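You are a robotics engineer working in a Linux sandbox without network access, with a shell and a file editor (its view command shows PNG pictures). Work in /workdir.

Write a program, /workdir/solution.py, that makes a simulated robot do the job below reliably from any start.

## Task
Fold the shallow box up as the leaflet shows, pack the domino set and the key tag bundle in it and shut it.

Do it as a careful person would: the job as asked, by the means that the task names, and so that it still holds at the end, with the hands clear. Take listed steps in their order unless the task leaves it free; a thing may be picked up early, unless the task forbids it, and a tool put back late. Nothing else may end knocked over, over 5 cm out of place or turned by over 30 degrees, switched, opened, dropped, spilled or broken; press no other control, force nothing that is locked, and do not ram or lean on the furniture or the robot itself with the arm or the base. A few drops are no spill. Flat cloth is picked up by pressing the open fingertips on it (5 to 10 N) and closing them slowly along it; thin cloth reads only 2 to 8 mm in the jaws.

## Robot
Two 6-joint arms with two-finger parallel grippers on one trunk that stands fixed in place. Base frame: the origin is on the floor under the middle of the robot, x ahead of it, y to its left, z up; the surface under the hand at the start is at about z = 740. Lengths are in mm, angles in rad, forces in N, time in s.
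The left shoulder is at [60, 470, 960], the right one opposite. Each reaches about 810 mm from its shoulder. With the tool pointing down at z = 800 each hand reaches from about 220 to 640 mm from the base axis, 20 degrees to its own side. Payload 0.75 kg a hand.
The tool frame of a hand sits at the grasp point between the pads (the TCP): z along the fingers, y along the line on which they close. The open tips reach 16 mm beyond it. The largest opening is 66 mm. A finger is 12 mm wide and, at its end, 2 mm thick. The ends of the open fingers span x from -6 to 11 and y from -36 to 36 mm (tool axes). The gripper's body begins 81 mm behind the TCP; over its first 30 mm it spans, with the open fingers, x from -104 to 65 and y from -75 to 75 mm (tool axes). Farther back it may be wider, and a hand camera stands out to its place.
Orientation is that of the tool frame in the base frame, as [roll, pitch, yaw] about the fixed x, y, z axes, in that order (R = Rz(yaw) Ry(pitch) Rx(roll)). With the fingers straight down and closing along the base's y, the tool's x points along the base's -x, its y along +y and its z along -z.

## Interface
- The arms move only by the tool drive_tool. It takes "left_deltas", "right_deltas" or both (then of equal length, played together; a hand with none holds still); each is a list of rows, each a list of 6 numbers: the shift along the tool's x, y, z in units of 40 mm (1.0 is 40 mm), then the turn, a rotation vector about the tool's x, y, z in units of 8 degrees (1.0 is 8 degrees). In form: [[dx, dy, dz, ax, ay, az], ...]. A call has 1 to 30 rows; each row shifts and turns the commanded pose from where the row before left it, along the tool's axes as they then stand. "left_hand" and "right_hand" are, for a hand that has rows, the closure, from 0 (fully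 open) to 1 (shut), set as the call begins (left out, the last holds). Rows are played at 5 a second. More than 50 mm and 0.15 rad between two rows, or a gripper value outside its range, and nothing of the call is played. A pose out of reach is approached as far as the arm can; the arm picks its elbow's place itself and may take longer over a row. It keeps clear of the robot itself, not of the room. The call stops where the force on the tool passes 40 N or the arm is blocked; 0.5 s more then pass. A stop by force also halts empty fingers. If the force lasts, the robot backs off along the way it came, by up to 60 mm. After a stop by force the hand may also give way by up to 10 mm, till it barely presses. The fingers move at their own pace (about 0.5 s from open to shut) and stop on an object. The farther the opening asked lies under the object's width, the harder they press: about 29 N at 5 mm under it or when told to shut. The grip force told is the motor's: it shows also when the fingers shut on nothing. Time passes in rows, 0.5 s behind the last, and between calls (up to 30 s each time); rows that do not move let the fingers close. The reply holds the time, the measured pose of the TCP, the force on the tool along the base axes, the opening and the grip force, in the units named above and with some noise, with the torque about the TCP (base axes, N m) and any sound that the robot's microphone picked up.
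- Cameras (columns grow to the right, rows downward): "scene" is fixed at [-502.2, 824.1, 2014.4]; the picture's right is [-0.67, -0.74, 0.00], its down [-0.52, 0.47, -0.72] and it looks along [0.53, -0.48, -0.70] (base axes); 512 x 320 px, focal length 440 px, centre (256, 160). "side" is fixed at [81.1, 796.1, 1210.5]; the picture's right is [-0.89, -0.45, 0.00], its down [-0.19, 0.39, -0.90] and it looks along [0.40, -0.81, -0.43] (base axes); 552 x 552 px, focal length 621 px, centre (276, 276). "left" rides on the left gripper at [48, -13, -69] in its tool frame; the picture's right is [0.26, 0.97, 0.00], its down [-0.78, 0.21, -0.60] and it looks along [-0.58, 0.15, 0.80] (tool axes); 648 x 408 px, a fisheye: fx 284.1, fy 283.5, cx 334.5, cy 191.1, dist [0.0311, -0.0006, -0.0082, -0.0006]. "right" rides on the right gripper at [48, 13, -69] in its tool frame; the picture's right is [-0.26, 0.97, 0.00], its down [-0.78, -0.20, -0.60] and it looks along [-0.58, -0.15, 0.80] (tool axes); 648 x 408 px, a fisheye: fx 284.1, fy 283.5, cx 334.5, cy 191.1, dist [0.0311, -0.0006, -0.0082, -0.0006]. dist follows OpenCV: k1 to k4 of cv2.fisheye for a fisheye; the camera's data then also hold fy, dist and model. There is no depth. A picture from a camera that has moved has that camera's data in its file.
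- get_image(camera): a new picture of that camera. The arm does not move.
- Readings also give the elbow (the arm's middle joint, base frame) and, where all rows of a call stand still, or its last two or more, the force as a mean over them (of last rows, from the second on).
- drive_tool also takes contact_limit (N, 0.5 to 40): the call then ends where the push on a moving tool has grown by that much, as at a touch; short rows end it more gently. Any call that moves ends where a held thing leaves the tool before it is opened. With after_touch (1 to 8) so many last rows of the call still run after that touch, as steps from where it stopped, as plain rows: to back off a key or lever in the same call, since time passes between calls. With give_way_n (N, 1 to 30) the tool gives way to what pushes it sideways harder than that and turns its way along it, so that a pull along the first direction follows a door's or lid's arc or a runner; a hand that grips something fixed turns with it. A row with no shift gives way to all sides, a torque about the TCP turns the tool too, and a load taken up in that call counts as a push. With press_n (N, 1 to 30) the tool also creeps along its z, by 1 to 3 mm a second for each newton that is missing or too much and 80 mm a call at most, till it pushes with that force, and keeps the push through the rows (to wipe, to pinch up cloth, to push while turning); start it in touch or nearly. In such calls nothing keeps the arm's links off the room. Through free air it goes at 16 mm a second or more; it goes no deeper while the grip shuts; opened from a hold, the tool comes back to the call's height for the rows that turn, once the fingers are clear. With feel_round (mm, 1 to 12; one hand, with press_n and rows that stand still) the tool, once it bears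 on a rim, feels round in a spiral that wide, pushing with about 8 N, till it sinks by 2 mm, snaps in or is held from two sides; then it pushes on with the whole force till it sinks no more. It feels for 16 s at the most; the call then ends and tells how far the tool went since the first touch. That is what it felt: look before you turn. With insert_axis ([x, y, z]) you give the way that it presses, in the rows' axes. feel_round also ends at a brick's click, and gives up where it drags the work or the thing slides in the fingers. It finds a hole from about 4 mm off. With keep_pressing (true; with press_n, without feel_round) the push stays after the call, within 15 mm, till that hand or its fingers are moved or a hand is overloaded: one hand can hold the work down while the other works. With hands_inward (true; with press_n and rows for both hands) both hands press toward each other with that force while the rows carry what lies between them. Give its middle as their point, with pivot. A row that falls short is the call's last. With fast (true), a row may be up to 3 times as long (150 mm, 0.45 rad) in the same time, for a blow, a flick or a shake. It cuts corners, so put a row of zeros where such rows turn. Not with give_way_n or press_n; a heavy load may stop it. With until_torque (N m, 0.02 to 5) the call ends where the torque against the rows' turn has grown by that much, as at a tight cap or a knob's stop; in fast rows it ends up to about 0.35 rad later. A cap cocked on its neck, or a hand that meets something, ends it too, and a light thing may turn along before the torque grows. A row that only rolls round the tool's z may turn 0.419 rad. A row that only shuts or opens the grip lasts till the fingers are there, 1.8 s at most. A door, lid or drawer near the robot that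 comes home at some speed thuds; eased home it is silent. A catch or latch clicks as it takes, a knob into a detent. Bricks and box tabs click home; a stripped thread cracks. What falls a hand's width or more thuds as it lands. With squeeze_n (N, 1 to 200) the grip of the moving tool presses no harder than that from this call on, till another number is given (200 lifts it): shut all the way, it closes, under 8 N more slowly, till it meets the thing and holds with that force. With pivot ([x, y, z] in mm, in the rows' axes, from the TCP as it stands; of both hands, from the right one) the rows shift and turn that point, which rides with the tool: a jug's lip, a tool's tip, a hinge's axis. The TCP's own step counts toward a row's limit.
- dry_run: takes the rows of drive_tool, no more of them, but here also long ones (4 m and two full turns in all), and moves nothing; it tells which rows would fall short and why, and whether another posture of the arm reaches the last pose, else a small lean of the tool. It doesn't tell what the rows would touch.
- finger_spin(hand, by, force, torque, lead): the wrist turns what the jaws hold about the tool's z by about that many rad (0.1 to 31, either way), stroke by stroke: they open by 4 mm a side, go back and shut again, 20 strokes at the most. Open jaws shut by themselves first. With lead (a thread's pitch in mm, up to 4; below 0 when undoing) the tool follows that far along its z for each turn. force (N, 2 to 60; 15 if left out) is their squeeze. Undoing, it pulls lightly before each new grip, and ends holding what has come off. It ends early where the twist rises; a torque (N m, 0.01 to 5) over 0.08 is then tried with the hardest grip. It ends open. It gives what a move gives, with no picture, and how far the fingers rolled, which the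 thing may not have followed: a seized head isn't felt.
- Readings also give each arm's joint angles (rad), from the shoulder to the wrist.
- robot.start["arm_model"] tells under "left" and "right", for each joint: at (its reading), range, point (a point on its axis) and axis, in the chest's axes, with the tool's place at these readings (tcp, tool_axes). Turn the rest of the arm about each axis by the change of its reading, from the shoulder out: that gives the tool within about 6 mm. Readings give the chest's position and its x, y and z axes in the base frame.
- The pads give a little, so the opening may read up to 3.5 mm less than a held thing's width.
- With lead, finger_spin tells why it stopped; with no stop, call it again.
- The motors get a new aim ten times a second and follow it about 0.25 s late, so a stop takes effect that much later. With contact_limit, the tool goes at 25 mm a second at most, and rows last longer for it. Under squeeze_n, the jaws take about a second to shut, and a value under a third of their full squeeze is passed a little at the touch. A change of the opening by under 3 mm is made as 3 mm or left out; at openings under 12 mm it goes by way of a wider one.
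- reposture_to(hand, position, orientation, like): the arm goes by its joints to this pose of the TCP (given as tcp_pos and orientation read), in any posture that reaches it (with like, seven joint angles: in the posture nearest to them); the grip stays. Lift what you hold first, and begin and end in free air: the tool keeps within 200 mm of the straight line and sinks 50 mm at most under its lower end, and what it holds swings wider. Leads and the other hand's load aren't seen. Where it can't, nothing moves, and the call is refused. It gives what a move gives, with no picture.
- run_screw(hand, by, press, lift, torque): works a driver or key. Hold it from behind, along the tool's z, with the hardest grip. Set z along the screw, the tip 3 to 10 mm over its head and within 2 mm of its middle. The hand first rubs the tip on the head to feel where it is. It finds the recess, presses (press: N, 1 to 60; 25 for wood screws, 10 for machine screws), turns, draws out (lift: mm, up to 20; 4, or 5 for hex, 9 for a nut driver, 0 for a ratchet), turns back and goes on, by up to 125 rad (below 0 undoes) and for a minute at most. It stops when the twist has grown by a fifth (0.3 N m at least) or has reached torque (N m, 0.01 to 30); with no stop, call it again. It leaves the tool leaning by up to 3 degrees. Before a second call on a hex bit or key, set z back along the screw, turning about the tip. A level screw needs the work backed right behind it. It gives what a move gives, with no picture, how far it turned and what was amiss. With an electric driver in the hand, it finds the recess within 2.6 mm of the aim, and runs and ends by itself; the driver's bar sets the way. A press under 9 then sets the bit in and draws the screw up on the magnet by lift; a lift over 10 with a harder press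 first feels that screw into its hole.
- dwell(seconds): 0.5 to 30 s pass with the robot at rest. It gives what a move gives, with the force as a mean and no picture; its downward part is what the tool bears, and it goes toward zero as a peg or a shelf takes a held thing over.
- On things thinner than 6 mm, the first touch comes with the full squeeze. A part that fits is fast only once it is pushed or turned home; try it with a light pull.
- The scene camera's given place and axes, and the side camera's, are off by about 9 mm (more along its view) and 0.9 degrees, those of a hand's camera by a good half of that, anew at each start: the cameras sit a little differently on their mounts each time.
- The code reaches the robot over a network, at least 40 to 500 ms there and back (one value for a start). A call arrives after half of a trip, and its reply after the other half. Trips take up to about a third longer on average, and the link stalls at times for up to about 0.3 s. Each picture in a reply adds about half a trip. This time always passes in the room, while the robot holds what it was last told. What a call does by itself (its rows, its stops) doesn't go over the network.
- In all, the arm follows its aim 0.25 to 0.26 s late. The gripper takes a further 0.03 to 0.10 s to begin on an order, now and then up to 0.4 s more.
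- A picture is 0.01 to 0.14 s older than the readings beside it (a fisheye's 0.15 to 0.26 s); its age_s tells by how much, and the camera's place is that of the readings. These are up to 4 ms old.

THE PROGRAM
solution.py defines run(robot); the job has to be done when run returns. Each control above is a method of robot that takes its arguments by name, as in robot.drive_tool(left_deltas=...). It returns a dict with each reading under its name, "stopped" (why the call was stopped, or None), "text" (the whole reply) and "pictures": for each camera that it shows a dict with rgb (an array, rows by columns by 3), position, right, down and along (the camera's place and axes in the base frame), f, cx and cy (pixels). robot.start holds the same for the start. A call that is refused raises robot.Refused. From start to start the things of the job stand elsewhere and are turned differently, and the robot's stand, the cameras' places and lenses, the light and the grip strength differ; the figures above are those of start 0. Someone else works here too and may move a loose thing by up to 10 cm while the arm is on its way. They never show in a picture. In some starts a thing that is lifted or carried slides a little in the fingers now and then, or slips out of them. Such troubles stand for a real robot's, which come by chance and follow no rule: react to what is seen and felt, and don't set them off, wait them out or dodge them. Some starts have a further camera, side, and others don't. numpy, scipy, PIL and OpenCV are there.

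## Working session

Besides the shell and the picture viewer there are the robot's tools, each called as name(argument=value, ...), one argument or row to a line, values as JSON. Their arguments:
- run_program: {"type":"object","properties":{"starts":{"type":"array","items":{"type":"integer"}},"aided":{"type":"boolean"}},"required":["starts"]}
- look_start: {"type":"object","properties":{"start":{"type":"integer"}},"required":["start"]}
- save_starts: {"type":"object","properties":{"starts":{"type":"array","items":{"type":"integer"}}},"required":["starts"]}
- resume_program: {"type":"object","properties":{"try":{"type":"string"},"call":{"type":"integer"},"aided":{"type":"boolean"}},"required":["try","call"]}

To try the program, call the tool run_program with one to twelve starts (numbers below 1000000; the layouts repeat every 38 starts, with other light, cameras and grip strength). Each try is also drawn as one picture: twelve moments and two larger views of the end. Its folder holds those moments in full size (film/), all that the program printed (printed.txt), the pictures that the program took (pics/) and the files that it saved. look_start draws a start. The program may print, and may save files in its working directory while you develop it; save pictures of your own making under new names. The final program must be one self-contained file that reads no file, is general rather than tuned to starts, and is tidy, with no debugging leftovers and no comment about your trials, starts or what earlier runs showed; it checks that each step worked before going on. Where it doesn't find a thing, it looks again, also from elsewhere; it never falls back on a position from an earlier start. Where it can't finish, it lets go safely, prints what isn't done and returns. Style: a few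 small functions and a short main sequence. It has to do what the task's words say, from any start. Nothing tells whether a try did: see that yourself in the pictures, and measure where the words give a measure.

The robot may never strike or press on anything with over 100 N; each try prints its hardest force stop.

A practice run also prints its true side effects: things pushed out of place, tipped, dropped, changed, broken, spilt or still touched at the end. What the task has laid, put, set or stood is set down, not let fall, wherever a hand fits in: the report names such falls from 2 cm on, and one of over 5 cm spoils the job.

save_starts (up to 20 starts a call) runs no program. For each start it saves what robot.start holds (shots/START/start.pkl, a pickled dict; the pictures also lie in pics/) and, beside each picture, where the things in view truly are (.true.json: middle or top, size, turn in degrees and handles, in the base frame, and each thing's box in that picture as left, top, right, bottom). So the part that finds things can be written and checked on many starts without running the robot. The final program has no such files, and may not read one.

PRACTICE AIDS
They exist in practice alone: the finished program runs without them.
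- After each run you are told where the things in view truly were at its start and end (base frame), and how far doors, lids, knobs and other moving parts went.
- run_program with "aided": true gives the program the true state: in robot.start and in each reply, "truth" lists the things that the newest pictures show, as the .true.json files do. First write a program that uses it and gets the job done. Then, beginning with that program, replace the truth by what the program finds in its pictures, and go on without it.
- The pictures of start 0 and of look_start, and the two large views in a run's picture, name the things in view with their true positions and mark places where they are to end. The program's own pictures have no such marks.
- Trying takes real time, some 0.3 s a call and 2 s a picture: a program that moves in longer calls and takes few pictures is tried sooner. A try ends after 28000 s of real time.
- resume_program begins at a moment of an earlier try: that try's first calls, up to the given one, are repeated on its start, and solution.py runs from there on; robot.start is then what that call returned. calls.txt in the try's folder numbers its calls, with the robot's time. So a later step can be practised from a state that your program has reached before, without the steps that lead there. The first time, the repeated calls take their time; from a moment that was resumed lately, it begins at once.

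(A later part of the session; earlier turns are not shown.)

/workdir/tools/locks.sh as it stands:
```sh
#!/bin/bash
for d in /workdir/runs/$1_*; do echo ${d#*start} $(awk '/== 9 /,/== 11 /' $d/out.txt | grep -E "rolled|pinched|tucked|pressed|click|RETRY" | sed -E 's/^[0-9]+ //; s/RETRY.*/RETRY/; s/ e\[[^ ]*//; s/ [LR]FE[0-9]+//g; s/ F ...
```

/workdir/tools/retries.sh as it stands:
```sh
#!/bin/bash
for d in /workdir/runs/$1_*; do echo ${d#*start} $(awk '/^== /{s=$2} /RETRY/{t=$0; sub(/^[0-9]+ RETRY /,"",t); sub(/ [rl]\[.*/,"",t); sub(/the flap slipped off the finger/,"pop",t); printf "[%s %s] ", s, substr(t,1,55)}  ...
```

run_program(
  starts=[2036,2037,2038,2039,2040,2041,2042,2043,2044,2045,2046,2048],
  aided=true,
)

```text
start 2036: the program ran to its end; ended at 1946 s after 1257 calls; force stops 1, the hardest at 40 N; side effects: none; picture: runs/106_start2036/film.png
truly, at the start (base frame, mm): shallow box middle [478.0, -72.0, 741.0], turned -2.0 degrees; domino set middle [548.0, -389.0, 753.0], turned 117.0 degrees; shallow box inside top [478.0, -71.0, 743.0], turned -2.0 degrees; key tag bundle middle [688.0, 360.0, 752.0], turned 140.0 degrees
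truly, at the end (base frame, mm): shallow box middle [439.0, -15.0, 741.0], turned -1.0 degrees; domino set middle [440.0, -39.0, 756.0], turned 179.0 degrees; shallow box inside top [439.0, -13.0, 743.0], turned -1.0 degrees; key tag bundle middle [441.0, 21.0, 755.0], turned 179.0 degrees; shallow box wall top middle [438.0, -93.0, 792.0], turned to 87.4 degrees (shut 90.0, open 0.0); shallow box front wall middle [438.0, -96.0, 767.0], turned to 89.4 degrees (shut 90.0, open 0.0); shallow box inner wall middle [438.0, -89.0, 767.0], turned to 91.8 degrees (shut 90.0, open 0.0); shallow box lid flap middle [438.0, -85.0, 768.0], turned to 86.4 degrees (shut 90.0, open 0.0); shallow box left back ear middle [392.0, 64.0, 767.0], turned to 91.3 degrees (shut 90.0, open 0.0); shallow box right front ear middle [485.0, -94.0, 766.0], turned to 89.6 degrees (shut 90.0, open 0.0); shallow box back wall middle [441.0, 68.0, 767.0], turned to 87.7 degrees (shut 90.0, open 0.0); shallow box right back ear middle [489.0, 62.0, 766.0], turned to 91.5 degrees (shut 90.0, open 0.0)
truly, parts that move: shallow box inner wall turns from 90 (shut) to 0 (open) degrees: 0 at the start, 0 to 109.8 on the way, 91.8 at the end; shallow box left front ear turns from 90 (shut) to 0 (open) degrees: -0 at the start, -78.5 to 148.9 on the way, 89.6 at the end; shallow box wall top turns from 90 (shut) to 0 (open) degrees: -0 at the start, -0 to 97.1 on the way, 87.4 at the end; shallow box front wall turns from 90 (shut) to 0 (open) degrees: -0 at the start, -0.1 to 90.6 on the way, 89.4 at the end; shallow box left side turns from 90 (shut) to 0 (open) degrees: -0 at the start, -0.1 to 160.8 on the way, 89.5 at the end; shallow box right front ear turns from 90 (shut) to 0 (open) degrees: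 -0 at the start, -78.8 to 146.6 on the way, 89.6 at the end; shallow box lid flap turns from 90 (shut) to 0 (open) degrees: 0 at the start, 0 to 114.6 on the way, 86.4 at the end; shallow box left lid wing turns from 90 (shut) to 0 (open) degrees: 0 at the start, 0 to 163.4 on the way, 97.5 at the end
1256 at [437.7 -12.9 -1.1] back=89 lid=90 | d[-1.1 0.2 0.1] 
ALL DONE
real 3830

start 2037: the program ran to its end; ended at 1362 s after 924 calls; force stops 0; side effects: none; picture: runs/106_start2037/film.png
truly, at the start (base frame, mm): shallow box middle [399.0, -88.0, 741.0], turned -22.0 degrees; domino set middle [379.0, -402.0, 753.0], turned -98.0 degrees; shallow box inside top [400.0, -87.0, 743.0], turned -22.0 degrees; key tag bundle middle [550.0, 273.0, 752.0], turned 62.0 degrees; shallow box left lid wing middle [394.0, 142.0, 741.0], turned to 0.0 degrees (shut 90.0, open 0.0); shallow box lid middle [477.0, 105.0, 741.0], turned to 0.0 degrees (shut 90.0, open 0.0); shallow box left back ear middle [345.0, 48.0, 741.0], turned to 0.0 degrees (shut 90.0, open 0.0); shallow box front wall middle [359.0, -187.0, 741.0], turned to -0.0 degrees (shut 90.0, open 0.0); shallow box wall top middle [349.0, -214.0, 741.0], turned to -0.0 degrees (shut 90.0, open 0.0); shallow box inner wall middle [338.0, -240.0, 741.0], turned to 0.0 degrees (shut 90.0, open 0.0); shallow box back wall middle [439.0, 11.0, 741.0], turned to -0.0 degrees (shut 90.0, open 0.0); shallow box lid flap middle [514.0, 194.0, 741.0], turned to 0.0 degrees (shut 90.0, open 0.0); shallow box right front ear middle [453.0, -226.0, 741.0], turned to -0.0 degrees (shut 90.0, open 0.0); shallow box left front ear middle [265.0, -150.0, 741.0], turned to -0.0 degrees (shut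 90.0, open 0.0); shallow box right lid wing middle [563.0, 73.0, 741.0], turned to 0.0 degrees (shut 90.0, open 0.0); shallow box right side middle [494.0, -127.0, 741.0], turned to -0.0 degrees (shut 90.0, open 0.0)
truly, at the end (base frame, mm): shallow box middle [420.0, -13.0, 741.0], turned -2.0 degrees; domino set middle [419.0, -38.0, 756.0], turned 179.0 degrees; shallow box inside top [420.0, -12.0, 743.0], turned -2.0 degrees; key tag bundle middle [423.0, 21.0, 755.0], turned -2.0 degrees; shallow box wall top middle [417.0, -92.0, 792.0], turned to 87.6 degrees (shut 90.0, open 0.0); shallow box front wall middle [417.0, -95.0, 767.0], turned to 89.4 degrees (shut 90.0, open 0.0); shallow box inner wall middle [417.0, -88.0, 767.0], turned to 91.5 degrees (shut 90.0, open 0.0); shallow box lid flap middle [417.0, -84.0, 765.0], turned to 85.9 degrees (shut 90.0, open 0.0); shallow box left back ear middle [375.0, 66.0, 767.0], turned to 91.5 degrees (shut 90.0, open 0.0); shallow box back wall middle [423.0, 69.0, 767.0], turned to 88.2 degrees (shut 90.0, open 0.0)
truly, parts that move: shallow box left lid wing turns from 90 (shut) to 0 (open) degrees: 0 at the start, 0 to 165.9 on the way, 98.7 at the end; shallow box lid turns from 90 (shut) to 0 (open) degrees: 0 at the start, -0.6 to 94 on the way, 94 at the end; shallow box left back ear turns from 90 (shut) to 0 (open) degrees: 0 at the start, -78.4 to 172 on the way, 91.5 at the end; shallow box front wall turns from 90 (shut) to 0 (open) degrees: -0 at the start, -0.1 to 90.6 on the way, 89.4 at the end; shallow box wall top turns from 90 (shut) to 0 (open) degrees: -0 at the start, -0 to 97.6 on the way, 87.6 at the end; shallow box inner wall turns from 90 (shut) to 0 (open) degrees: 0 at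 the start, 0 to 109.5 on the way, 91.5 at the end; shallow box back wall turns from 90 (shut) to 0 (open) degrees: -0 at the start, -0.1 to 90.9 on the way, 88.2 at the end; shallow box lid flap turns from 90 (shut) to 0 (open) degrees: 0 at the start, 0 to 112 on the way, 85.9 at the end
923 at [419.3 -16.4 -2.4] back=87 lid=90 | d[-1.4 -1.8 -0.5] LF86 lid94
ALL DONE
real 2792

start 2038: the program ran to its end; ended at 1283 s after 917 calls; force stops 0; side effects: none; picture: runs/106_start2038/film.png
truly, at the start (base frame, mm): shallow box middle [455.0, 21.0, 741.0], turned 159.0 degrees; domino set middle [456.0, -409.0, 753.0], turned -28.0 degrees; shallow box inside top [454.0, 19.0, 743.0], turned 159.0 degrees; key tag bundle middle [374.0, 296.0, 752.0], turned 52.0 degrees; shallow box right lid wing middle [294.0, -144.0, 741.0], turned to 0.0 degrees (shut 90.0, open 0.0); shallow box right side middle [360.0, 57.0, 741.0], turned to -0.0 degrees (shut 90.0, open 0.0); shallow box lid middle [380.0, -174.0, 741.0], turned to 0.0 degrees (shut 90.0, open 0.0); shallow box right back ear middle [322.0, -42.0, 741.0], turned to 0.0 degrees (shut 90.0, open 0.0); shallow box right front ear middle [398.0, 157.0, 741.0], turned to -0.0 degrees (shut 90.0, open 0.0); shallow box back wall middle [416.0, -79.0, 741.0], turned to -0.0 degrees (shut 90.0, open 0.0); shallow box lid flap middle [345.0, -264.0, 741.0], turned to 0.0 degrees (shut 90.0, open 0.0); shallow box front wall middle [493.0, 120.0, 741.0], turned to -0.0 degrees (shut 90.0, open 0.0); shallow box left lid wing middle [464.0, -210.0, 741.0], turned to 0.0 degrees (shut 90.0, open 0.0); shallow box wall top middle [503.0, 147.0, 741.0], turned to -0.0 degrees (shut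 90.0, open 0.0); shallow box left back ear middle [511.0, -115.0, 741.0], turned to 0.0 degrees (shut 90.0, open 0.0); shallow box inner wall middle [513.0, 173.0, 741.0], turned to 0.0 degrees (shut 90.0, open 0.0)
truly, at the end (base frame, mm): shallow box middle [414.0, 11.0, 741.0], turned 180.0 degrees; shallow box inside top [414.0, 9.0, 743.0], turned 180.0 degrees; shallow box wall top middle [414.0, 89.0, 792.0], turned to 88.5 degrees (shut 90.0, open 0.0); shallow box front wall middle [414.0, 92.0, 767.0], turned to 89.4 degrees (shut 90.0, open 0.0); shallow box inner wall middle [414.0, 85.0, 767.0], turned to 90.7 degrees (shut 90.0, open 0.0); shallow box lid flap middle [414.0, 81.0, 768.0], turned to 86.3 degrees (shut 90.0, open 0.0); shallow box right back ear middle [366.0, -67.0, 767.0], turned to 91.5 degrees (shut 90.0, open 0.0); shallow box back wall middle [414.0, -72.0, 767.0], turned to 87.7 degrees (shut 90.0, open 0.0)
truly, parts that move: shallow box right lid wing turns from 90 (shut) to 0 (open) degrees: 0 at the start, 0 to 164.9 on the way, 98.1 at the end; shallow box right side turns from 90 (shut) to 0 (open) degrees: -0 at the start, -0 to 160.5 on the way, 89.9 at the end; shallow box lid turns from 90 (shut) to 0 (open) degrees: 0 at the start, -0.3 to 93.5 on the way, 93.5 at the end; shallow box right back ear turns from 90 (shut) to 0 (open) degrees: 0 at the start, -77.4 to 172 on the way, 91.5 at the end; shallow box right front ear turns from 90 (shut) to 0 (open) degrees: -0 at the start, -77.5 to 147.8 on the way, 89.6 at the end; shallow box back wall turns from 90 (shut) to 0 (open) degrees: -0 at the start, -0.1 to 90.9 on the way, 87.7 at the end; shallow box lid flap turns from 90 (shut) to 0 (open) degrees: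 0 at the start, 0 to 112.2 on the way, 86.3 at the end; shallow box front wall turns from 90 (shut) to 0 (open) degrees: -0 at the start, -0.1 to 90.6 on the way, 89.4 at the end
916 at [415.6 -17 -0.1] back=86 lid=92 | d[-0.7 -0.5 0.5] LF86 lid94
ALL DONE
real 2655

start 2039: the program ran to its end; ended at 1373 s after 1003 calls; force stops 0; side effects: none; picture: runs/106_start2039/film.png
truly, at the start (base frame, mm): shallow box middle [457.0, -78.0, 741.0], turned 11.0 degrees; domino set middle [470.0, -413.0, 753.0], turned -141.0 degrees; shallow box inside top [457.0, -77.0, 743.0], turned 11.0 degrees; key tag bundle middle [454.0, 333.0, 752.0], turned 153.0 degrees; shallow box left lid wing middle [327.0, 112.0, 741.0], turned to 0.0 degrees (shut 90.0, open 0.0); shallow box left back ear middle [337.0, 7.0, 741.0], turned to 0.0 degrees (shut 90.0, open 0.0); shallow box lid middle [418.0, 126.0, 741.0], turned to 0.0 degrees (shut 90.0, open 0.0); shallow box back wall middle [437.0, 27.0, 741.0], turned to -0.0 degrees (shut 90.0, open 0.0); shallow box lid flap middle [399.0, 221.0, 741.0], turned to 0.0 degrees (shut 90.0, open 0.0); shallow box left side middle [357.0, -98.0, 741.0], turned to -0.0 degrees (shut 90.0, open 0.0); shallow box left front ear middle [378.0, -203.0, 741.0], turned to -0.0 degrees (shut 90.0, open 0.0); shallow box right lid wing middle [507.0, 147.0, 741.0], turned to 0.0 degrees (shut 90.0, open 0.0); shallow box right back ear middle [536.0, 45.0, 741.0], turned to 0.0 degrees (shut 90.0, open 0.0); shallow box front wall middle [477.0, -183.0, 741.0], turned to -0.0 degrees (shut 90.0, open 0.0); shallow box wall top middle [482.0, -211.0, 741.0], turned to -0.0 degrees (shut 90.0, open 0.0);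 shallow box inner wall middle [488.0, -239.0, 741.0], turned to 0.0 degrees (shut 90.0, open 0.0)
truly, at the end (base frame, mm): shallow box middle [405.0, -24.0, 741.0], turned -2.0 degrees; domino set middle [403.0, -48.0, 756.0], turned 179.0 degrees; shallow box inside top [405.0, -22.0, 743.0], turned -2.0 degrees; key tag bundle middle [407.0, 10.0, 755.0], turned 178.0 degrees; shallow box wall top middle [402.0, -102.0, 792.0], turned to 87.8 degrees (shut 90.0, open 0.0); shallow box front wall middle [402.0, -106.0, 767.0], turned to 89.4 degrees (shut 90.0, open 0.0); shallow box inner wall middle [402.0, -99.0, 767.0], turned to 91.4 degrees (shut 90.0, open 0.0); shallow box lid flap middle [403.0, -94.0, 767.0], turned to 85.9 degrees (shut 90.0, open 0.0); shallow box right front ear middle [450.0, -104.0, 767.0], turned to 89.6 degrees (shut 90.0, open 0.0); shallow box left back ear middle [360.0, 56.0, 767.0], turned to 91.1 degrees (shut 90.0, open 0.0); shallow box back wall middle [408.0, 59.0, 767.0], turned to 87.7 degrees (shut 90.0, open 0.0); shallow box right back ear middle [457.0, 52.0, 767.0], turned to 91.0 degrees (shut 90.0, open 0.0)
truly, parts that move: shallow box left lid wing turns from 90 (shut) to 0 (open) degrees: 0 at the start, 0 to 160.5 on the way, 95.4 at the end; shallow box left back ear turns from 90 (shut) to 0 (open) degrees: 0 at the start, -77 to 172 on the way, 91.1 at the end; shallow box lid turns from 90 (shut) to 0 (open) degrees: 0 at the start, -0.2 to 93.9 on the way, 93.9 at the end; shallow box back wall turns from 90 (shut) to 0 (open) degrees: -0 at the start, -0.1 to 90.9 on the way, 87.7 at the end; shallow box lid flap turns from 90 (shut) to 0 (open) degrees: 0 at the start, 0 to 110.9 on the way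, 85.9 at the end; shallow box left side turns from 90 (shut) to 0 (open) degrees: -0 at the start, -0 to 160.4 on the way, 89.7 at the end; shallow box left front ear turns from 90 (shut) to 0 (open) degrees: -0 at the start, -77.1 to 148.7 on the way, 89.6 at the end; shallow box right lid wing turns from 90 (shut) to 0 (open) degrees: 0 at the start, 0 to 155.7 on the way, 93 at the end
1002 at [408.1 -22 -1.7] back=84 lid=93 | d[-0.6 -0.4 0.1] LF86 lid94
ALL DONE
real 2832

start 2040: the program ran to its end; ended at 1496 s after 1192 calls; force stops 0; side effects: none; picture: runs/106_start2040/film.png
truly, at the start (base frame, mm): shallow box middle [453.0, -17.0, 741.0], turned -10.0 degrees; domino set middle [444.0, -399.0, 753.0], turned 100.0 degrees; shallow box inside top [453.0, -16.0, 743.0], turned -10.0 degrees; key tag bundle middle [577.0, 327.0, 752.0], turned -4.0 degrees; shallow box inner wall middle [425.0, -178.0, 741.0], turned to 0.0 degrees (shut 90.0, open 0.0); shallow box wall top middle [430.0, -151.0, 741.0], turned to -0.0 degrees (shut 90.0, open 0.0); shallow box left front ear middle [334.0, -106.0, 741.0], turned to -0.0 degrees (shut 90.0, open 0.0); shallow box front wall middle [435.0, -123.0, 741.0], turned to -0.0 degrees (shut 90.0, open 0.0); shallow box left back ear middle [370.0, 104.0, 741.0], turned to 0.0 degrees (shut 90.0, open 0.0); shallow box right front ear middle [535.0, -140.0, 741.0], turned to -0.0 degrees (shut 90.0, open 0.0); shallow box left side middle [352.0, 0.0, 741.0], turned to -0.0 degrees (shut 90.0, open 0.0); shallow box left lid wing middle [398.0, 206.0, 741.0], turned to 0.0 degrees (shut 90.0, open 0.0); shallow box back wall middle [470.0, 88.0, 741.0], turned to -0.0 degrees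 (shut 90.0, open 0.0); shallow box right side middle [553.0, -34.0, 741.0], turned to -0.0 degrees (shut 90.0, open 0.0); shallow box lid middle [487.0, 188.0, 741.0], turned to 0.0 degrees (shut 90.0, open 0.0); shallow box right back ear middle [570.0, 70.0, 741.0], turned to 0.0 degrees (shut 90.0, open 0.0)
truly, at the end (base frame, mm): shallow box middle [411.0, -22.0, 741.0], turned 0.0 degrees; domino set middle [410.0, -47.0, 756.0], turned -180.0 degrees; shallow box inside top [411.0, -20.0, 743.0], turned 0.0 degrees; key tag bundle middle [412.0, 12.0, 755.0], turned 0.0 degrees; shallow box wall top middle [412.0, -101.0, 792.0], turned to 87.6 degrees (shut 90.0, open 0.0); shallow box front wall middle [412.0, -104.0, 767.0], turned to 89.4 degrees (shut 90.0, open 0.0); shallow box inner wall middle [412.0, -97.0, 767.0], turned to 91.5 degrees (shut 90.0, open 0.0); shallow box lid flap middle [411.0, -92.0, 767.0], turned to 86.0 degrees (shut 90.0, open 0.0); shallow box right front ear middle [459.0, -100.0, 767.0], turned to 89.6 degrees (shut 90.0, open 0.0); shallow box left back ear middle [362.0, 55.0, 767.0], turned to 91.3 degrees (shut 90.0, open 0.0); shallow box back wall middle [411.0, 61.0, 767.0], turned to 87.7 degrees (shut 90.0, open 0.0); shallow box right back ear middle [459.0, 56.0, 767.0], turned to 91.2 degrees (shut 90.0, open 0.0); shallow box left side middle [335.0, -22.0, 767.0], turned to 89.7 degrees (shut 90.0, open 0.0); shallow box left lid wing middle [342.0, -18.0, 770.0], turned to 97.5 degrees (shut 90.0, open 0.0)
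truly, parts that move: shallow box inner wall turns from 90 (shut) to 0 (open) degrees: 0 at the start, -0.2 to 109.3 on the way, 91.5 at the end; shallow box wall top turns from 90 (shut) to 0 (open) degrees: -0 at the start, -0 to 97.6 on the way, 87.6 at the end; shallow box left front ear turns from 90 (shut) to 0 (open) degrees: -0 at the start, -73.6 to 146.8 on the way, 89.6 at the end; shallow box front wall turns from 90 (shut) to 0 (open) degrees: -0 at the start, -0.1 to 90.6 on the way, 89.4 at the end; shallow box left back ear turns from 90 (shut) to 0 (open) degrees: 0 at the start, -73.5 to 172 on the way, 91.3 at the end; shallow box right front ear turns from 90 (shut) to 0 (open) degrees: -0 at the start, -78.9 to 146.3 on the way, 89.6 at the end; shallow box left side turns from 90 (shut) to 0 (open) degrees: -0 at the start, -0 to 159.3 on the way, 89.7 at the end; shallow box left lid wing turns from 90 (shut) to 0 (open) degrees: 0 at the start, 0 to 163.6 on the way, 97.5 at the end
1191 at [411.3 -24.8 0.1] back=85 lid=92 | d[0.5 -1.7 -0.2] lid94
ALL DONE
real 3149

start 2041: the program ran to its end; ended at 1230 s after 876 calls; force stops 0; side effects: none; picture: runs/106_start2041/film.png
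truly, at the start (base frame, mm): shallow box middle [467.0, -60.0, 741.0], turned 20.0 degrees; domino set middle [580.0, -374.0, 753.0], turned 11.0 degrees; shallow box inside top [467.0, -59.0, 743.0], turned 20.0 degrees; key tag bundle middle [419.0, 309.0, 752.0], turned 116.0 degrees; shallow box left front ear middle [409.0, -196.0, 741.0], turned to -0.0 degrees (shut 90.0, open 0.0); shallow box left lid wing middle [308.0, 106.0, 741.0], turned to 0.0 degrees (shut 90.0, open 0.0); shallow box lid middle [395.0, 135.0, 741.0], turned to 0.0 degrees (shut 90.0, open 0.0); shallow box left side middle [372.0, -96.0, 741.0], turned to -0.0 degrees (shut 90.0, open 0.0); shallow box lid flap middle [361.0, 226.0, 741.0], turned to 0.0 degrees (shut 90.0, open 0.0); shallow box left back ear middle [335.0, 4.0, 741.0], turned to 0.0 degrees (shut 90.0, open 0.0); shallow box back wall middle [430.0, 40.0, 741.0], turned to -0.0 degrees (shut 90.0, open 0.0); shallow box front wall middle [504.0, -161.0, 741.0], turned to -0.0 degrees (shut 90.0, open 0.0); shallow box wall top middle [514.0, -187.0, 741.0], turned to -0.0 degrees (shut 90.0, open 0.0); shallow box inner wall middle [524.0, -213.0, 741.0], turned to 0.0 degrees (shut 90.0, open 0.0); shallow box right lid wing middle [479.0, 170.0, 741.0], turned to 0.0 degrees (shut 90.0, open 0.0); shallow box right back ear middle [525.0, 74.0, 741.0], turned to 0.0 degrees (shut 90.0, open 0.0)
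truly, at the end (base frame, mm): shallow box middle [408.0, -23.0, 741.0], turned -1.0 degrees; domino set middle [408.0, -48.0, 756.0], turned -1.0 degrees; shallow box inside top [408.0, -21.0, 743.0], turned -1.0 degrees; key tag bundle middle [409.0, 8.0, 755.0], turned 180.0 degrees; shallow box wall top middle [407.0, -102.0, 792.0], turned to 87.7 degrees (shut 90.0, open 0.0); shallow box front wall middle [407.0, -105.0, 767.0], turned to 89.4 degrees (shut 90.0, open 0.0); shallow box inner wall middle [407.0, -98.0, 767.0], turned to 91.4 degrees (shut 90.0, open 0.0); shallow box lid flap middle [407.0, -93.0, 767.0], turned to 86.0 degrees (shut 90.0, open 0.0); shallow box right front ear middle [454.0, -102.0, 767.0], turned to 89.6 degrees (shut 90.0, open 0.0); shallow box left back ear middle [360.0, 55.0, 767.0], turned to 91.5 degrees (shut 90.0, open 0.0); shallow box back wall middle [409.0, 59.0, 767.0], turned to 87.7 degrees (shut 90.0, open 0.0); shallow box right back ear middle [457.0, 54.0, 766.0], turned to 91.7 degrees (shut 90.0, open 0.0); shallow box left side middle [331.0, -22.0, 767.0], turned to 89.9 degrees (shut 90.0, open 0.0)
truly, parts that move: shallow box left front ear turns from 90 (shut) to 0 (open) degrees: -0 at the start, -77.3 to 148 on the way, 89.6 at the end; shallow box left lid wing turns from 90 (shut) to 0 (open) degrees: 0 at the start, -0.1 to 161.2 on the way, 96.1 at the end; shallow box lid turns from 90 (shut) to 0 (open) degrees: 0 at the start, -0.3 to 93.8 on the way, 93.8 at the end; shallow box left side turns from 90 (shut) to 0 (open) degrees: -0 at the start, -0.5 to 160.5 on the way, 89.9 at the end; shallow box lid flap turns from 90 (shut) to 0 (open) degrees: 0 at the start, 0 to 111.7 on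 the way, 86 at the end; shallow box left back ear turns from 90 (shut) to 0 (open) degrees: 0 at the start, -77.3 to 172 on the way, 91.5 at the end; shallow box back wall turns from 90 (shut) to 0 (open) degrees: -0 at the start, -0.1 to 90.9 on the way, 87.7 at the end; shallow box front wall turns from 90 (shut) to 0 (open) degrees: -0 at the start, -0.1 to 90.6 on the way, 89.4 at the end
875 at [406.1 -20.9 -0.4] back=88 lid=90 | d[-0.7 -0.1 -0.1] 
ALL DONE
real 2617

start 2042: the program ran to its end; ended at 1145 s after 851 calls; force stops 0; side effects: none; picture: runs/106_start2042/film.png
truly, at the start (base frame, mm): shallow box middle [482.0, -73.0, 741.0], turned 1.0 degrees; domino set middle [368.0, -402.0, 753.0], turned 163.0 degrees; shallow box inside top [482.0, -71.0, 743.0], turned 1.0 degrees; key tag bundle middle [571.0, 428.0, 752.0], turned -7.0 degrees; shallow box left lid wing middle [388.0, 137.0, 741.0], turned to 0.0 degrees (shut 90.0, open 0.0); shallow box left back ear middle [379.0, 32.0, 741.0], turned to 0.0 degrees (shut 90.0, open 0.0); shallow box left front ear middle [381.0, -182.0, 741.0], turned to -0.0 degrees (shut 90.0, open 0.0); shallow box lid middle [479.0, 135.0, 741.0], turned to 0.0 degrees (shut 90.0, open 0.0); shallow box inner wall middle [484.0, -236.0, 741.0], turned to 0.0 degrees (shut 90.0, open 0.0); shallow box wall top middle [483.0, -208.0, 741.0], turned to -0.0 degrees (shut 90.0, open 0.0); shallow box front wall middle [483.0, -180.0, 741.0], turned to -0.0 degrees (shut 90.0, open 0.0); shallow box back wall middle [480.0, 34.0, 741.0], turned to -0.0 degrees (shut 90.0, open 0.0); shallow box lid flap middle [478.0, 232.0, 741.0], turned to 0.0 degrees (shut 90.0, open 0.0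); shallow box left side middle [380.0, -74.0, 741.0], turned to -0.0 degrees (shut 90.0, open 0.0); shallow box right lid wing middle [570.0, 140.0, 741.0], turned to 0.0 degrees (shut 90.0, open 0.0); shallow box right front ear middle [584.0, -179.0, 741.0], turned to -0.0 degrees (shut 90.0, open 0.0)
truly, at the end (base frame, mm): shallow box middle [407.0, -22.0, 741.0], turned -1.0 degrees; domino set middle [408.0, -46.0, 756.0], turned 179.0 degrees; shallow box inside top [407.0, -20.0, 743.0], turned -1.0 degrees; key tag bundle middle [407.0, 13.0, 755.0], turned -1.0 degrees; shallow box wall top middle [405.0, -100.0, 792.0], turned to 86.7 degrees (shut 90.0, open 0.0); shallow box front wall middle [405.0, -104.0, 767.0], turned to 89.4 degrees (shut 90.0, open 0.0); shallow box inner wall middle [405.0, -97.0, 767.0], turned to 92.4 degrees (shut 90.0, open 0.0); shallow box lid flap middle [405.0, -92.0, 765.0], turned to 85.2 degrees (shut 90.0, open 0.0); shallow box left back ear middle [359.0, 57.0, 767.0], turned to 91.2 degrees (shut 90.0, open 0.0); shallow box back wall middle [408.0, 61.0, 767.0], turned to 87.8 degrees (shut 90.0, open 0.0); shallow box right back ear middle [457.0, 55.0, 767.0], turned to 91.2 degrees (shut 90.0, open 0.0)
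truly, parts that move: shallow box left lid wing turns from 90 (shut) to 0 (open) degrees: 0 at the start, 0 to 164.5 on the way, 97.9 at the end; shallow box left back ear turns from 90 (shut) to 0 (open) degrees: 0 at the start, -78.9 to 172 on the way, 91.2 at the end; shallow box left front ear turns from 90 (shut) to 0 (open) degrees: -0 at the start, -78.9 to 146.9 on the way, 89.6 at the end; shallow box lid turns from 90 (shut) to 0 (open) degrees: 0 at the start, -0.2 to 94.5 on the way, 94.5 at the end; shallow box inner wall turns from 90 (shut) to 0 (open) degrees: 0 at the start, -0.3 to 110 on the way, 92.4 at the end; shallow box wall top turns from 90 (shut) to 0 (open) degrees: -0 at the start, -0.1 to 97.1 on the way, 86.7 at the end; shallow box front wall turns from 90 (shut) to 0 (open) degrees: -0 at the start, -0.1 to 90.7 on the way, 89.4 at the end; shallow box back wall turns from 90 (shut) to 0 (open) degrees: -0 at the start, -0.1 to 90.9 on the way, 87.8 at the end
850 at [415 -16 -0.3] back=89 lid=90 | d[-2.4 -1.5 0.3] LF85
ALL DONE
real 2461

start 2043: the program ran to its end; ended at 1602 s after 1201 calls; force stops 0; side effects: none; picture: runs/106_start2043/film.png
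truly, at the start (base frame, mm): shallow box middle [447.0, 23.0, 741.0], turned -157.0 degrees; domino set middle [490.0, -380.0, 753.0], turned 158.0 degrees; shallow box inside top [447.0, 21.0, 743.0], turned -157.0 degrees; key tag bundle middle [575.0, 338.0, 752.0], turned 1.0 degrees; shallow box right front ear middle [312.0, 83.0, 741.0], turned to -0.0 degrees (shut 90.0, open 0.0); shallow box wall top middle [395.0, 148.0, 741.0], turned to 0.0 degrees (shut 90.0, open 0.0); shallow box front wall middle [406.0, 121.0, 741.0], turned to -0.0 degrees (shut 90.0, open 0.0); shallow box inner wall middle [384.0, 173.0, 741.0], turned to 0.0 degrees (shut 90.0, open 0.0); shallow box right side middle [353.0, -16.0, 741.0], turned to -0.0 degrees (shut 90.0, open 0.0); shallow box left front ear middle [499.0, 161.0, 741.0], turned to -0.0 degrees (shut 90.0, open 0.0); shallow box right back ear middle [394.0, -114.0, 741.0], turned to 0.0 degrees (shut 90.0, open 0.0); shallow box left side middle [540.0, 62.0, 741.0], turned to -0.0 degrees (shut 90.0, open 0.0); shallow box right lid wing middle [444.0, -207.0, 741.0], turned to 0.0 degrees (shut 90.0, open 0.0); shallow box back wall middle [488.0, -76.0, 741.0], turned to -0.0 degrees (shut 90.0, open 0.0); shallow box lid middle [527.0, -169.0, 741.0], turned to 0.0 degrees (shut 90.0, open 0.0); shallow box left back ear middle [581.0, -36.0, 741.0], turned to 0.0 degrees (shut 90.0, open 0.0)
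truly, at the end (base frame, mm): shallow box inside top [406.0, 18.0, 743.0], turned -178.0 degrees; shallow box wall top middle [403.0, 98.0, 792.0], turned to 88.5 degrees (shut 90.0, open 0.0); shallow box front wall middle [403.0, 101.0, 767.0], turned to 89.4 degrees (shut 90.0, open 0.0); shallow box inner wall middle [404.0, 94.0, 767.0], turned to 90.7 degrees (shut 90.0, open 0.0); shallow box lid flap middle [404.0, 90.0, 765.0], turned to 85.4 degrees (shut 90.0, open 0.0); shallow box right back ear middle [359.0, -59.0, 767.0], turned to 91.6 degrees (shut 90.0, open 0.0); shallow box back wall middle [408.0, -63.0, 767.0], turned to 87.8 degrees (shut 90.0, open 0.0); shallow box right side middle [329.0, 17.0, 767.0], turned to 89.9 degrees (shut 90.0, open 0.0); shallow box lid middle [406.0, 13.0, 789.0], turned to 94.4 degrees (shut 90.0, open 0.0); shallow box right lid wing middle [336.0, 13.0, 769.0], turned to 97.3 degrees (shut 90.0, open 0.0)
truly, parts that move: shallow box right front ear turns from 90 (shut) to 0 (open) degrees: -0 at the start, -77.7 to 147.1 on the way, 89.6 at the end; shallow box wall top turns from 90 (shut) to 0 (open) degrees: 0 at the start, 0 to 97.5 on the way, 88.5 at the end; shallow box front wall turns from 90 (shut) to 0 (open) degrees: -0 at the start, -0.1 to 90.6 on the way, 89.4 at the end; shallow box inner wall turns from 90 (shut) to 0 (open) degrees: 0 at the start, -0.3 to 109.5 on the way, 90.7 at the end; shallow box right side turns from 90 (shut) to 0 (open) degrees: -0 at the start, -0.1 to 160.6 on the way, 89.9 at the end; shallow box left front ear turns from 90 (shut) to 0 (open) degrees: -0 at the start, -78.9 to 147.7 on the way, 89.6 at the end; shallow box right back ear turns from 90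 (shut) to 0 (open) degrees: 0 at the start, -77.6 to 172 on the way, 91.6 at the end; shallow box left side turns from 90 (shut) to 0 (open) degrees: -0 at the start, -0 to 161.1 on the way, 90.2 at the end
1200 at [405.2 -20 -1.6] back=89 lid=89 | d[0 1.6 0.2] 
ALL DONE
real 3344

start 2044: the program ran to its end; ended at 1321 s after 1007 calls; force stops 0; side effects: none; picture: runs/106_start2044/film.png
truly, at the start (base frame, mm): shallow box middle [379.0, 109.0, 741.0], turned 14.0 degrees; domino set middle [459.0, -354.0, 753.0], turned -67.0 degrees; shallow box inside top [379.0, 111.0, 743.0], turned 14.0 degrees; key tag bundle middle [595.0, 472.0, 752.0], turned 115.0 degrees; shallow box left front ear middle [307.0, -20.0, 741.0], turned to -0.0 degrees (shut 90.0, open 0.0); shallow box wall top middle [413.0, -22.0, 741.0], turned to -0.0 degrees (shut 90.0, open 0.0); shallow box inner wall middle [419.0, -49.0, 741.0], turned to -0.0 degrees (shut 90.0, open 0.0); shallow box front wall middle [405.0, 6.0, 741.0], turned to -0.0 degrees (shut 90.0, open 0.0); shallow box left side middle [281.0, 84.0, 741.0], turned to -0.0 degrees (shut 90.0, open 0.0); shallow box right front ear middle [504.0, 30.0, 741.0], turned to -0.0 degrees (shut 90.0, open 0.0); shallow box right side middle [478.0, 134.0, 741.0], turned to -0.0 degrees (shut 90.0, open 0.0); shallow box left back ear middle [254.0, 187.0, 741.0], turned to 0.0 degrees (shut 90.0, open 0.0); shallow box back wall middle [353.0, 213.0, 741.0], turned to -0.0 degrees (shut 90.0, open 0.0); shallow box left lid wing middle [238.0, 292.0, 741.0], turned to 0.0 degrees (shut 90.0, open 0.0); shallow box lid middle [328.0, 311.0, 741.0], turned to -0.0 degrees (shut 90.0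, open 0.0); shallow box right back ear middle [451.0, 237.0, 741.0], turned to 0.0 degrees (shut 90.0, open 0.0)
truly, at the end (base frame, mm): shallow box middle [413.0, -14.0, 741.0], turned 1.0 degrees; domino set middle [416.0, -37.0, 756.0], turned 2.0 degrees; shallow box inside top [413.0, -12.0, 743.0], turned 1.0 degrees; key tag bundle middle [413.0, 22.0, 755.0], turned -179.0 degrees; shallow box wall top middle [415.0, -92.0, 792.0], turned to 87.3 degrees (shut 90.0, open 0.0); shallow box front wall middle [415.0, -95.0, 767.0], turned to 89.4 degrees (shut 90.0, open 0.0); shallow box inner wall middle [415.0, -88.0, 767.0], turned to 91.9 degrees (shut 90.0, open 0.0); shallow box lid flap middle [415.0, -84.0, 771.0], turned to 87.4 degrees (shut 90.0, open 0.0); shallow box right front ear middle [463.0, -91.0, 767.0], turned to 89.6 degrees (shut 90.0, open 0.0); shallow box left back ear middle [363.0, 63.0, 767.0], turned to 91.8 degrees (shut 90.0, open 0.0); shallow box back wall middle [411.0, 69.0, 767.0], turned to 87.7 degrees (shut 90.0, open 0.0); shallow box right back ear middle [460.0, 65.0, 767.0], turned to 91.3 degrees (shut 90.0, open 0.0); shallow box left side middle [337.0, -15.0, 767.0], turned to 89.8 degrees (shut 90.0, open 0.0); shallow box left lid wing middle [343.0, -12.0, 772.0], turned to 96.0 degrees (shut 90.0, open 0.0)
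truly, parts that move: shallow box left front ear turns from 90 (shut) to 0 (open) degrees: -0 at the start, -76.1 to 149.7 on the way, 89.6 at the end; shallow box wall top turns from 90 (shut) to 0 (open) degrees: -0 at the start, -0 to 89.7 on the way, 87.3 at the end; shallow box inner wall turns from 90 (shut) to 0 (open) degrees: -0 at the start, -0.3 to 109.9 on the way, 91.9 at the end; shallow box front wall turns from 90 (shut) to 0 (open) degrees: -0 at the start, -0.1 to 90.6 on the way, 89.4 at the end; shallow box left side turns from 90 (shut) to 0 (open) degrees: -0 at the start, -0 to 160.1 on the way, 89.8 at the end; shallow box right front ear turns from 90 (shut) to 0 (open) degrees: -0 at the start, -77.9 to 151.6 on the way, 89.6 at the end; shallow box right side turns from 90 (shut) to 0 (open) degrees: -0 at the start, -0 to 160.7 on the way, 89.2 at the end; shallow box left back ear turns from 90 (shut) to 0 (open) degrees: 0 at the start, -76.1 to 172 on the way, 91.8 at the end
1006 at [416.5 -20.7 0.9] back=86 lid=92 | d[-1.4 -1.9 0.1] LF87
ALL DONE
real 2744

start 2045: the program ran to its end; ended at 1530 s after 1153 calls; force stops 0; side effects: none; picture: runs/106_start2045/film.png
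truly, at the start (base frame, mm): shallow box middle [502.0, 1.0, 741.0], turned 10.0 degrees; domino set middle [403.0, -375.0, 753.0], turned -81.0 degrees; shallow box inside top [502.0, 3.0, 743.0], turned 10.0 degrees; key tag bundle middle [520.0, 390.0, 752.0], turned 79.0 degrees; shallow box left front ear middle [422.0, -123.0, 741.0], turned to -0.0 degrees (shut 90.0, open 0.0); shallow box left lid wing middle [374.0, 193.0, 741.0], turned to 0.0 degrees (shut 90.0, open 0.0); shallow box left side middle [402.0, -17.0, 741.0], turned to -0.0 degrees (shut 90.0, open 0.0); shallow box left back ear middle [383.0, 87.0, 741.0], turned to 0.0 degrees (shut 90.0, open 0.0); shallow box lid middle [464.0, 206.0, 741.0], turned to 0.0 degrees (shut 90.0, open 0.0); shallow box front wall middle [521.0, -104.0, 741.0], turned to -0.0 degrees (shut 90.0, open 0.0); shallow box wall top middle [527.0, -132.0, 741.0], turned to -0.0 degrees (shut 90.0, open 0.0); shallow box inner wall middle [532.0, -159.0, 741.0], turned to 0.0 degrees (shut 90.0, open 0.0); shallow box back wall middle [483.0, 106.0, 741.0], turned to -0.0 degrees (shut 90.0, open 0.0); shallow box lid flap middle [447.0, 301.0, 741.0], turned to 0.0 degrees (shut 90.0, open 0.0); shallow box right lid wing middle [554.0, 226.0, 741.0], turned to 0.0 degrees (shut 90.0, open 0.0); shallow box right back ear middle [583.0, 124.0, 741.0], turned to 0.0 degrees (shut 90.0, open 0.0)
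truly, at the end (base frame, mm): shallow box middle [408.0, -26.0, 741.0], turned -2.0 degrees; domino set middle [402.0, -51.0, 756.0], turned -2.0 degrees; shallow box inside top [408.0, -24.0, 743.0], turned -2.0 degrees; key tag bundle middle [409.0, 8.0, 755.0], turned -2.0 degrees; shallow box wall top middle [406.0, -104.0, 792.0], turned to 87.8 degrees (shut 90.0, open 0.0); shallow box front wall middle [406.0, -108.0, 767.0], turned to 89.4 degrees (shut 90.0, open 0.0); shallow box inner wall middle [406.0, -101.0, 767.0], turned to 91.4 degrees (shut 90.0, open 0.0); shallow box lid flap middle [406.0, -96.0, 767.0], turned to 86.4 degrees (shut 90.0, open 0.0); shallow box left back ear middle [361.0, 53.0, 767.0], turned to 91.5 degrees (shut 90.0, open 0.0); shallow box back wall middle [410.0, 56.0, 767.0], turned to 88.1 degrees (shut 90.0, open 0.0); shallow box left side middle [331.0, -24.0, 767.0], turned to 89.5 degrees (shut 90.0, open 0.0); shallow box left lid wing middle [339.0, -20.0, 770.0], turned to 97.7 degrees (shut 90.0, open 0.0); shallow box lid middle [408.0, -19.0, 790.0], turned to 93.4 degrees (shut 90.0, open 0.0)
truly, parts that move: shallow box left front ear turns from 90 (shut) to 0 (open) degrees: -0 at the start, -77.7 to 147.8 on the way, 89.6 at the end; shallow box left lid wing turns from 90 (shut) to 0 (open) degrees: 0 at the start, 0 to 164.1 on the way, 97.7 at the end; shallow box left side turns from 90 (shut) to 0 (open) degrees: -0 at the start, -0.1 to 160.6 on the way, 89.5 at the end; shallow box left back ear turns from 90 (shut) to 0 (open) degrees: 0 at the start, -77.6 to 172 on the way, 91.5 at the end; shallow box lid turns from 90 (shut) to 0 (open) degrees: 0 at the start, -0.2 to 93.4 on the way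, 93.4 at the end; shallow box front wall turns from 90 (shut) to 0 (open) degrees: -0 at the start, -0.1 to 90.6 on the way, 89.4 at the end; shallow box wall top turns from 90 (shut) to 0 (open) degrees: -0 at the start, -0 to 97.6 on the way, 87.8 at the end; shallow box inner wall turns from 90 (shut) to 0 (open) degrees: 0 at the start, -0.3 to 109.5 on the way, 91.4 at the end
1152 at [408.9 -26.3 -1.2] back=86 lid=91 | d[-0.5 0.3 0.3] LF86 lid93
ALL DONE
real 3144

start 2046: the program ran to its end; ended at 1229 s after 931 calls; force stops 0; side effects: none; picture: runs/106_start2046/film.png
truly, at the start (base frame, mm): shallow box middle [488.0, -137.0, 741.0], turned 27.0 degrees; domino set middle [416.0, -389.0, 753.0], turned -158.0 degrees; shallow box inside top [487.0, -135.0, 743.0], turned 27.0 degrees; key tag bundle middle [479.0, 264.0, 752.0], turned -5.0 degrees; shallow box lid flap middle [350.0, 135.0, 741.0], turned to 0.0 degrees (shut 90.0, open 0.0); shallow box lid middle [394.0, 49.0, 741.0], turned to 0.0 degrees (shut 90.0, open 0.0); shallow box left front ear middle [446.0, -278.0, 741.0], turned to -0.0 degrees (shut 90.0, open 0.0); shallow box left lid wing middle [311.0, 11.0, 741.0], turned to 0.0 degrees (shut 90.0, open 0.0); shallow box left side middle [397.0, -183.0, 741.0], turned to -0.0 degrees (shut 90.0, open 0.0); shallow box right lid wing middle [473.0, 93.0, 741.0], turned to 0.0 degrees (shut 90.0, open 0.0); shallow box front wall middle [536.0, -232.0, 741.0], turned to -0.0 degrees (shut 90.0, open 0.0); shallow box wall top middle [549.0, -257.0, 741.0], turned to -0.0 degrees (shut 90.0, open 0.0); shallow box inner wall middle [562.0, -282.0, 741.0], turned to 0.0 degrees (shut 90.0, open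 0.0); shallow box back wall middle [440.0, -41.0, 741.0], turned to -0.0 degrees (shut 90.0, open 0.0); shallow box left back ear middle [349.0, -88.0, 741.0], turned to 0.0 degrees (shut 90.0, open 0.0); shallow box right back ear middle [530.0, 4.0, 741.0], turned to 0.0 degrees (shut 90.0, open 0.0)
truly, at the end (base frame, mm): shallow box middle [410.0, -17.0, 741.0], turned -2.0 degrees; domino set middle [409.0, -41.0, 756.0], turned 179.0 degrees; shallow box inside top [410.0, -16.0, 743.0], turned -2.0 degrees; key tag bundle middle [413.0, 18.0, 755.0], turned -2.0 degrees; shallow box wall top middle [407.0, -96.0, 792.0], turned to 86.9 degrees (shut 90.0, open 0.0); shallow box front wall middle [407.0, -99.0, 767.0], turned to 89.4 degrees (shut 90.0, open 0.0); shallow box inner wall middle [407.0, -92.0, 767.0], turned to 92.3 degrees (shut 90.0, open 0.0); shallow box lid flap middle [407.0, -88.0, 764.0], turned to 85.5 degrees (shut 90.0, open 0.0); shallow box left back ear middle [365.0, 62.0, 767.0], turned to 91.1 degrees (shut 90.0, open 0.0); shallow box back wall middle [413.0, 65.0, 767.0], turned to 88.1 degrees (shut 90.0, open 0.0); shallow box right back ear middle [462.0, 58.0, 767.0], turned to 91.6 degrees (shut 90.0, open 0.0)
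truly, parts that move: shallow box lid flap turns from 90 (shut) to 0 (open) degrees: 0 at the start, 0 to 112.6 on the way, 85.5 at the end; shallow box lid turns from 90 (shut) to 0 (open) degrees: 0 at the start, -0.2 to 94.3 on the way, 94.3 at the end; shallow box left front ear turns from 90 (shut) to 0 (open) degrees: -0 at the start, -77.8 to 145.6 on the way, 89.6 at the end; shallow box left lid wing turns from 90 (shut) to 0 (open) degrees: 0 at the start, 0 to 168.4 on the way, 100.2 at the end; shallow box left side turns from 90 (shut) to 0 (open) degrees: -0 at the start, -0.1 to 160.6 on the way, 89.9 at the end; shallow box right lid wing turns from 90 (shut) to 0 (open) degrees: 0 at the start, 0 to 161.2 on the way, 95.9 at the end; shallow box front wall turns from 90 (shut) to 0 (open) degrees: -0 at the start, -0.1 to 90.6 on the way, 89.4 at the end; shallow box wall top turns from 90 (shut) to 0 (open) degrees: -0 at the start, -0 to 97.5 on the way, 86.9 at the end
930 at [409.9 -17.6 -1.8] back=88 lid=89 | d[-0.9 -1.4 -0.1] 
ALL DONE
real 2575

start 2048: the program ran to its end; ended at 1286 s after 1014 calls; force stops 0; side effects: none; picture: runs/106_start2048/film.png
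truly, at the start (base frame, mm): shallow box middle [501.0, 81.0, 741.0], turned 150.0 degrees; domino set middle [611.0, -311.0, 753.0], turned -109.0 degrees; shallow box inside top [500.0, 80.0, 743.0], turned 150.0 degrees; key tag bundle middle [525.0, 450.0, 752.0], turned 114.0 degrees; shallow box right lid wing middle [316.0, -56.0, 741.0], turned to 0.0 degrees (shut 90.0, open 0.0); shallow box lid middle [396.0, -99.0, 741.0], turned to -0.0 degrees (shut 90.0, open 0.0); shallow box lid flap middle [348.0, -183.0, 741.0], turned to 0.0 degrees (shut 90.0, open 0.0); shallow box right back ear middle [360.0, 40.0, 741.0], turned to 0.0 degrees (shut 90.0, open 0.0); shallow box back wall middle [447.0, -11.0, 741.0], turned to -0.0 degrees (shut 90.0, open 0.0); shallow box left lid wing middle [473.0, -148.0, 741.0], turned to 0.0 degrees (shut 90.0, open 0.0); shallow box left back ear middle [535.0, -62.0, 741.0], turned to 0.0 degrees (shut 90.0, open 0.0); shallow box right side middle [413.0, 132.0, 741.0], turned to -0.0 degrees (shut 90.0, open 0.0); shallow box right front ear middle [467.0, 225.0, 741.0], turned to -0.0 degrees (shut 90.0, open 0.0); shallow box left side middle [589.0, 30.0, 741.0], turned to -0.0 degrees (shut 90.0, open 0.0); shallow box front wall middle [555.0, 173.0, 741.0], turned to -0.0 degrees (shut 90.0, open 0.0); shallow box wall top middle [569.0, 198.0, 741.0], turned to -0.0 degrees (shut 90.0, open 0.0)
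truly, at the end (base frame, mm): shallow box middle [443.0, 7.0, 741.0], turned 180.0 degrees; shallow box inside top [443.0, 5.0, 743.0], turned 180.0 degrees; shallow box wall top middle [443.0, 85.0, 792.0], turned to 88.2 degrees (shut 90.0, open 0.0); shallow box front wall middle [443.0, 88.0, 767.0], turned to 89.4 degrees (shut 90.0, open 0.0); shallow box right back ear middle [394.0, -71.0, 767.0], turned to 91.0 degrees (shut 90.0, open 0.0); shallow box inner wall middle [443.0, 81.0, 767.0], turned to 91.0 degrees (shut 90.0, open 0.0); shallow box lid flap middle [443.0, 77.0, 769.0], turned to 86.7 degrees (shut 90.0, open 0.0); shallow box back wall middle [443.0, -76.0, 767.0], turned to 87.6 degrees (shut 90.0, open 0.0)
truly, parts that move: shallow box right lid wing turns from 90 (shut) to 0 (open) degrees: 0 at the start, 0 to 162 on the way, 96.2 at the end; shallow box lid turns from 90 (shut) to 0 (open) degrees: -0 at the start, -0.3 to 93.1 on the way, 93.1 at the end; shallow box lid flap turns from 90 (shut) to 0 (open) degrees: 0 at the start, 0 to 109.3 on the way, 86.7 at the end; shallow box right back ear turns from 90 (shut) to 0 (open) degrees: 0 at the start, -75.3 to 172 on the way, 91 at the end; shallow box back wall turns from 90 (shut) to 0 (open) degrees: -0 at the start, -0.2 to 90.9 on the way, 87.6 at the end; shallow box left lid wing turns from 90 (shut) to 0 (open) degrees: 0 at the start, 0 to 158.4 on the way, 94.6 at the end; shallow box left back ear turns from 90 (shut) to 0 (open) degrees: 0 at the start, -78.9 to 172 on the way, 91 at the end; shallow box right side turns from 90 (shut) to 0 (open) degrees: -0 at the start, -0.1 to 159.8 on the way, 89.9 at the end
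1013 at [445.8 -7.2 0.4] back=91 lid=87 | d[-1.2 1.4 0] LF87
ALL DONE
real 2680
```

```bash
cd /workdir; tools/retries.sh 106; tools/locks.sh 106; python tools/prises2.py 106 | tail -20
```

```text
2036 [1 the key tag bundle is not between the fingers] [3 pop] [10 stopped in row 2 (right hand): the force on the tool pa] [12 pop] [19 the domino set has slipped out of the hand] ALL DONE
2037 ALL DONE
2038 ALL DONE
2039 [13 pop] [20 the key tag bundle is not between the fingers] ALL DONE
2040 [2 pop] [11 pop] [12 pop] [13 pop] ALL DONE
2041 ALL DONE
2042 ALL DONE
2043 [2 pop] [11 pop] [13 pop] [19 the domino set has slipped out of the hand] ALL DONE
2044 [2 pop] [12 pop] ALL DONE
2045 [2 pop] [11 pop] ALL DONE
2046 [1 the key tag bundle has slipped out of the hand] ALL DONE
2048 ALL DONE
2036 rolled IW46 WT89 pinched [-79,7] w8 IW110 WT70 RETRY CC pinched [-75,9] w8 tucked pressed IW90 WT89
2037 rolled IW39 WT97 pinched [-78,8] w8 IW110 WT71 tucked IW99 WT80 CC pressed IW89 WT90
2038 rolled IW41 RS90 WT93 pinched [-78,10] w8 IW109 WT71 tucked IW99 WT80 CC pressed IW88 WT91
2039 rolled IW44 LS90 WT90 pinched [-77,5] w8 IW110 WT71 CC tucked IW99 WT80 pressed IW90 WT89
2040 rolled IW44 WT90 pinched [-77,11] w8 IW109 WT71 CC tucked IW99 WT80 pressed IW90 WT89
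2041 rolled IW38 WT97 pinched [-77,10] w8 IW109 WT71 CC tucked IW98 WT81 pressed IW90 WT89
2042 rolled IW42 RS90 WT93 pinched [-78,7] w8 IW110 tucked IW100 WT78 CC pressed IW90 WT89
2043 rolled IW43 RS90 WT90 pinched [-79,7] w9 IW110 WT71 CC tucked IW99 WT80 pressed IW89 WT90
2044 rolled IW42 WT88 pinched [-77,10] w8 IW110 CC tucked IW99 WT80 pressed IW90 WT90
2045 rolled IW45 WT87 pinched [-77,11] w8 IW110 WT71 CC tucked IW98 WT81 pressed IW90 WT89
2046 rolled IW42 WT95 pinched [-77,8] w8 IW110 WT70 tucked IW100 WT80 CC pressed IW90 WT89
2048 rolled IW41 WT90 pinched [-76,10] w8 IW109 WT71 CC tucked IW98 WT81 pressed IW89 WT90
again held 9 1 20>29
again held 24 1 18>29
again held 30 1 9>20
again held 38 6 4>24 8>25 9>26 9>27 10>27 19>30
again held 45 1 7>28

9 UP 0 
   DOWN 1 -1>-4.7
14 UP 0 
   DOWN 0 
19 UP 0 
   DOWN 1 6>-2.9
24 UP 0 
   DOWN 1 4>-4.6
30 UP 2 2>0.7:20 4>2.9:22
   DOWN 0 
38 UP 11 0>-1.2:27 1>-0.3:26 2>-0.1:19 2>0.0:20 1>0.2:25 5>0.9:18 2>1.7:27 4>1.8:30 3>1.9:24
   DOWN 4 4>-2.2 2>-2.7 2>-3.2 6>-4.4
45 UP 58 0>-2.3:28 0>-0.6:24 2>-0.5:22 1>-0.4:26 1>0.0:24 3>0.1:25 1>0.2:25 1>0.3:21 3>0.5:26
   DOWN 2 4>-2.3 3>-2.9
```

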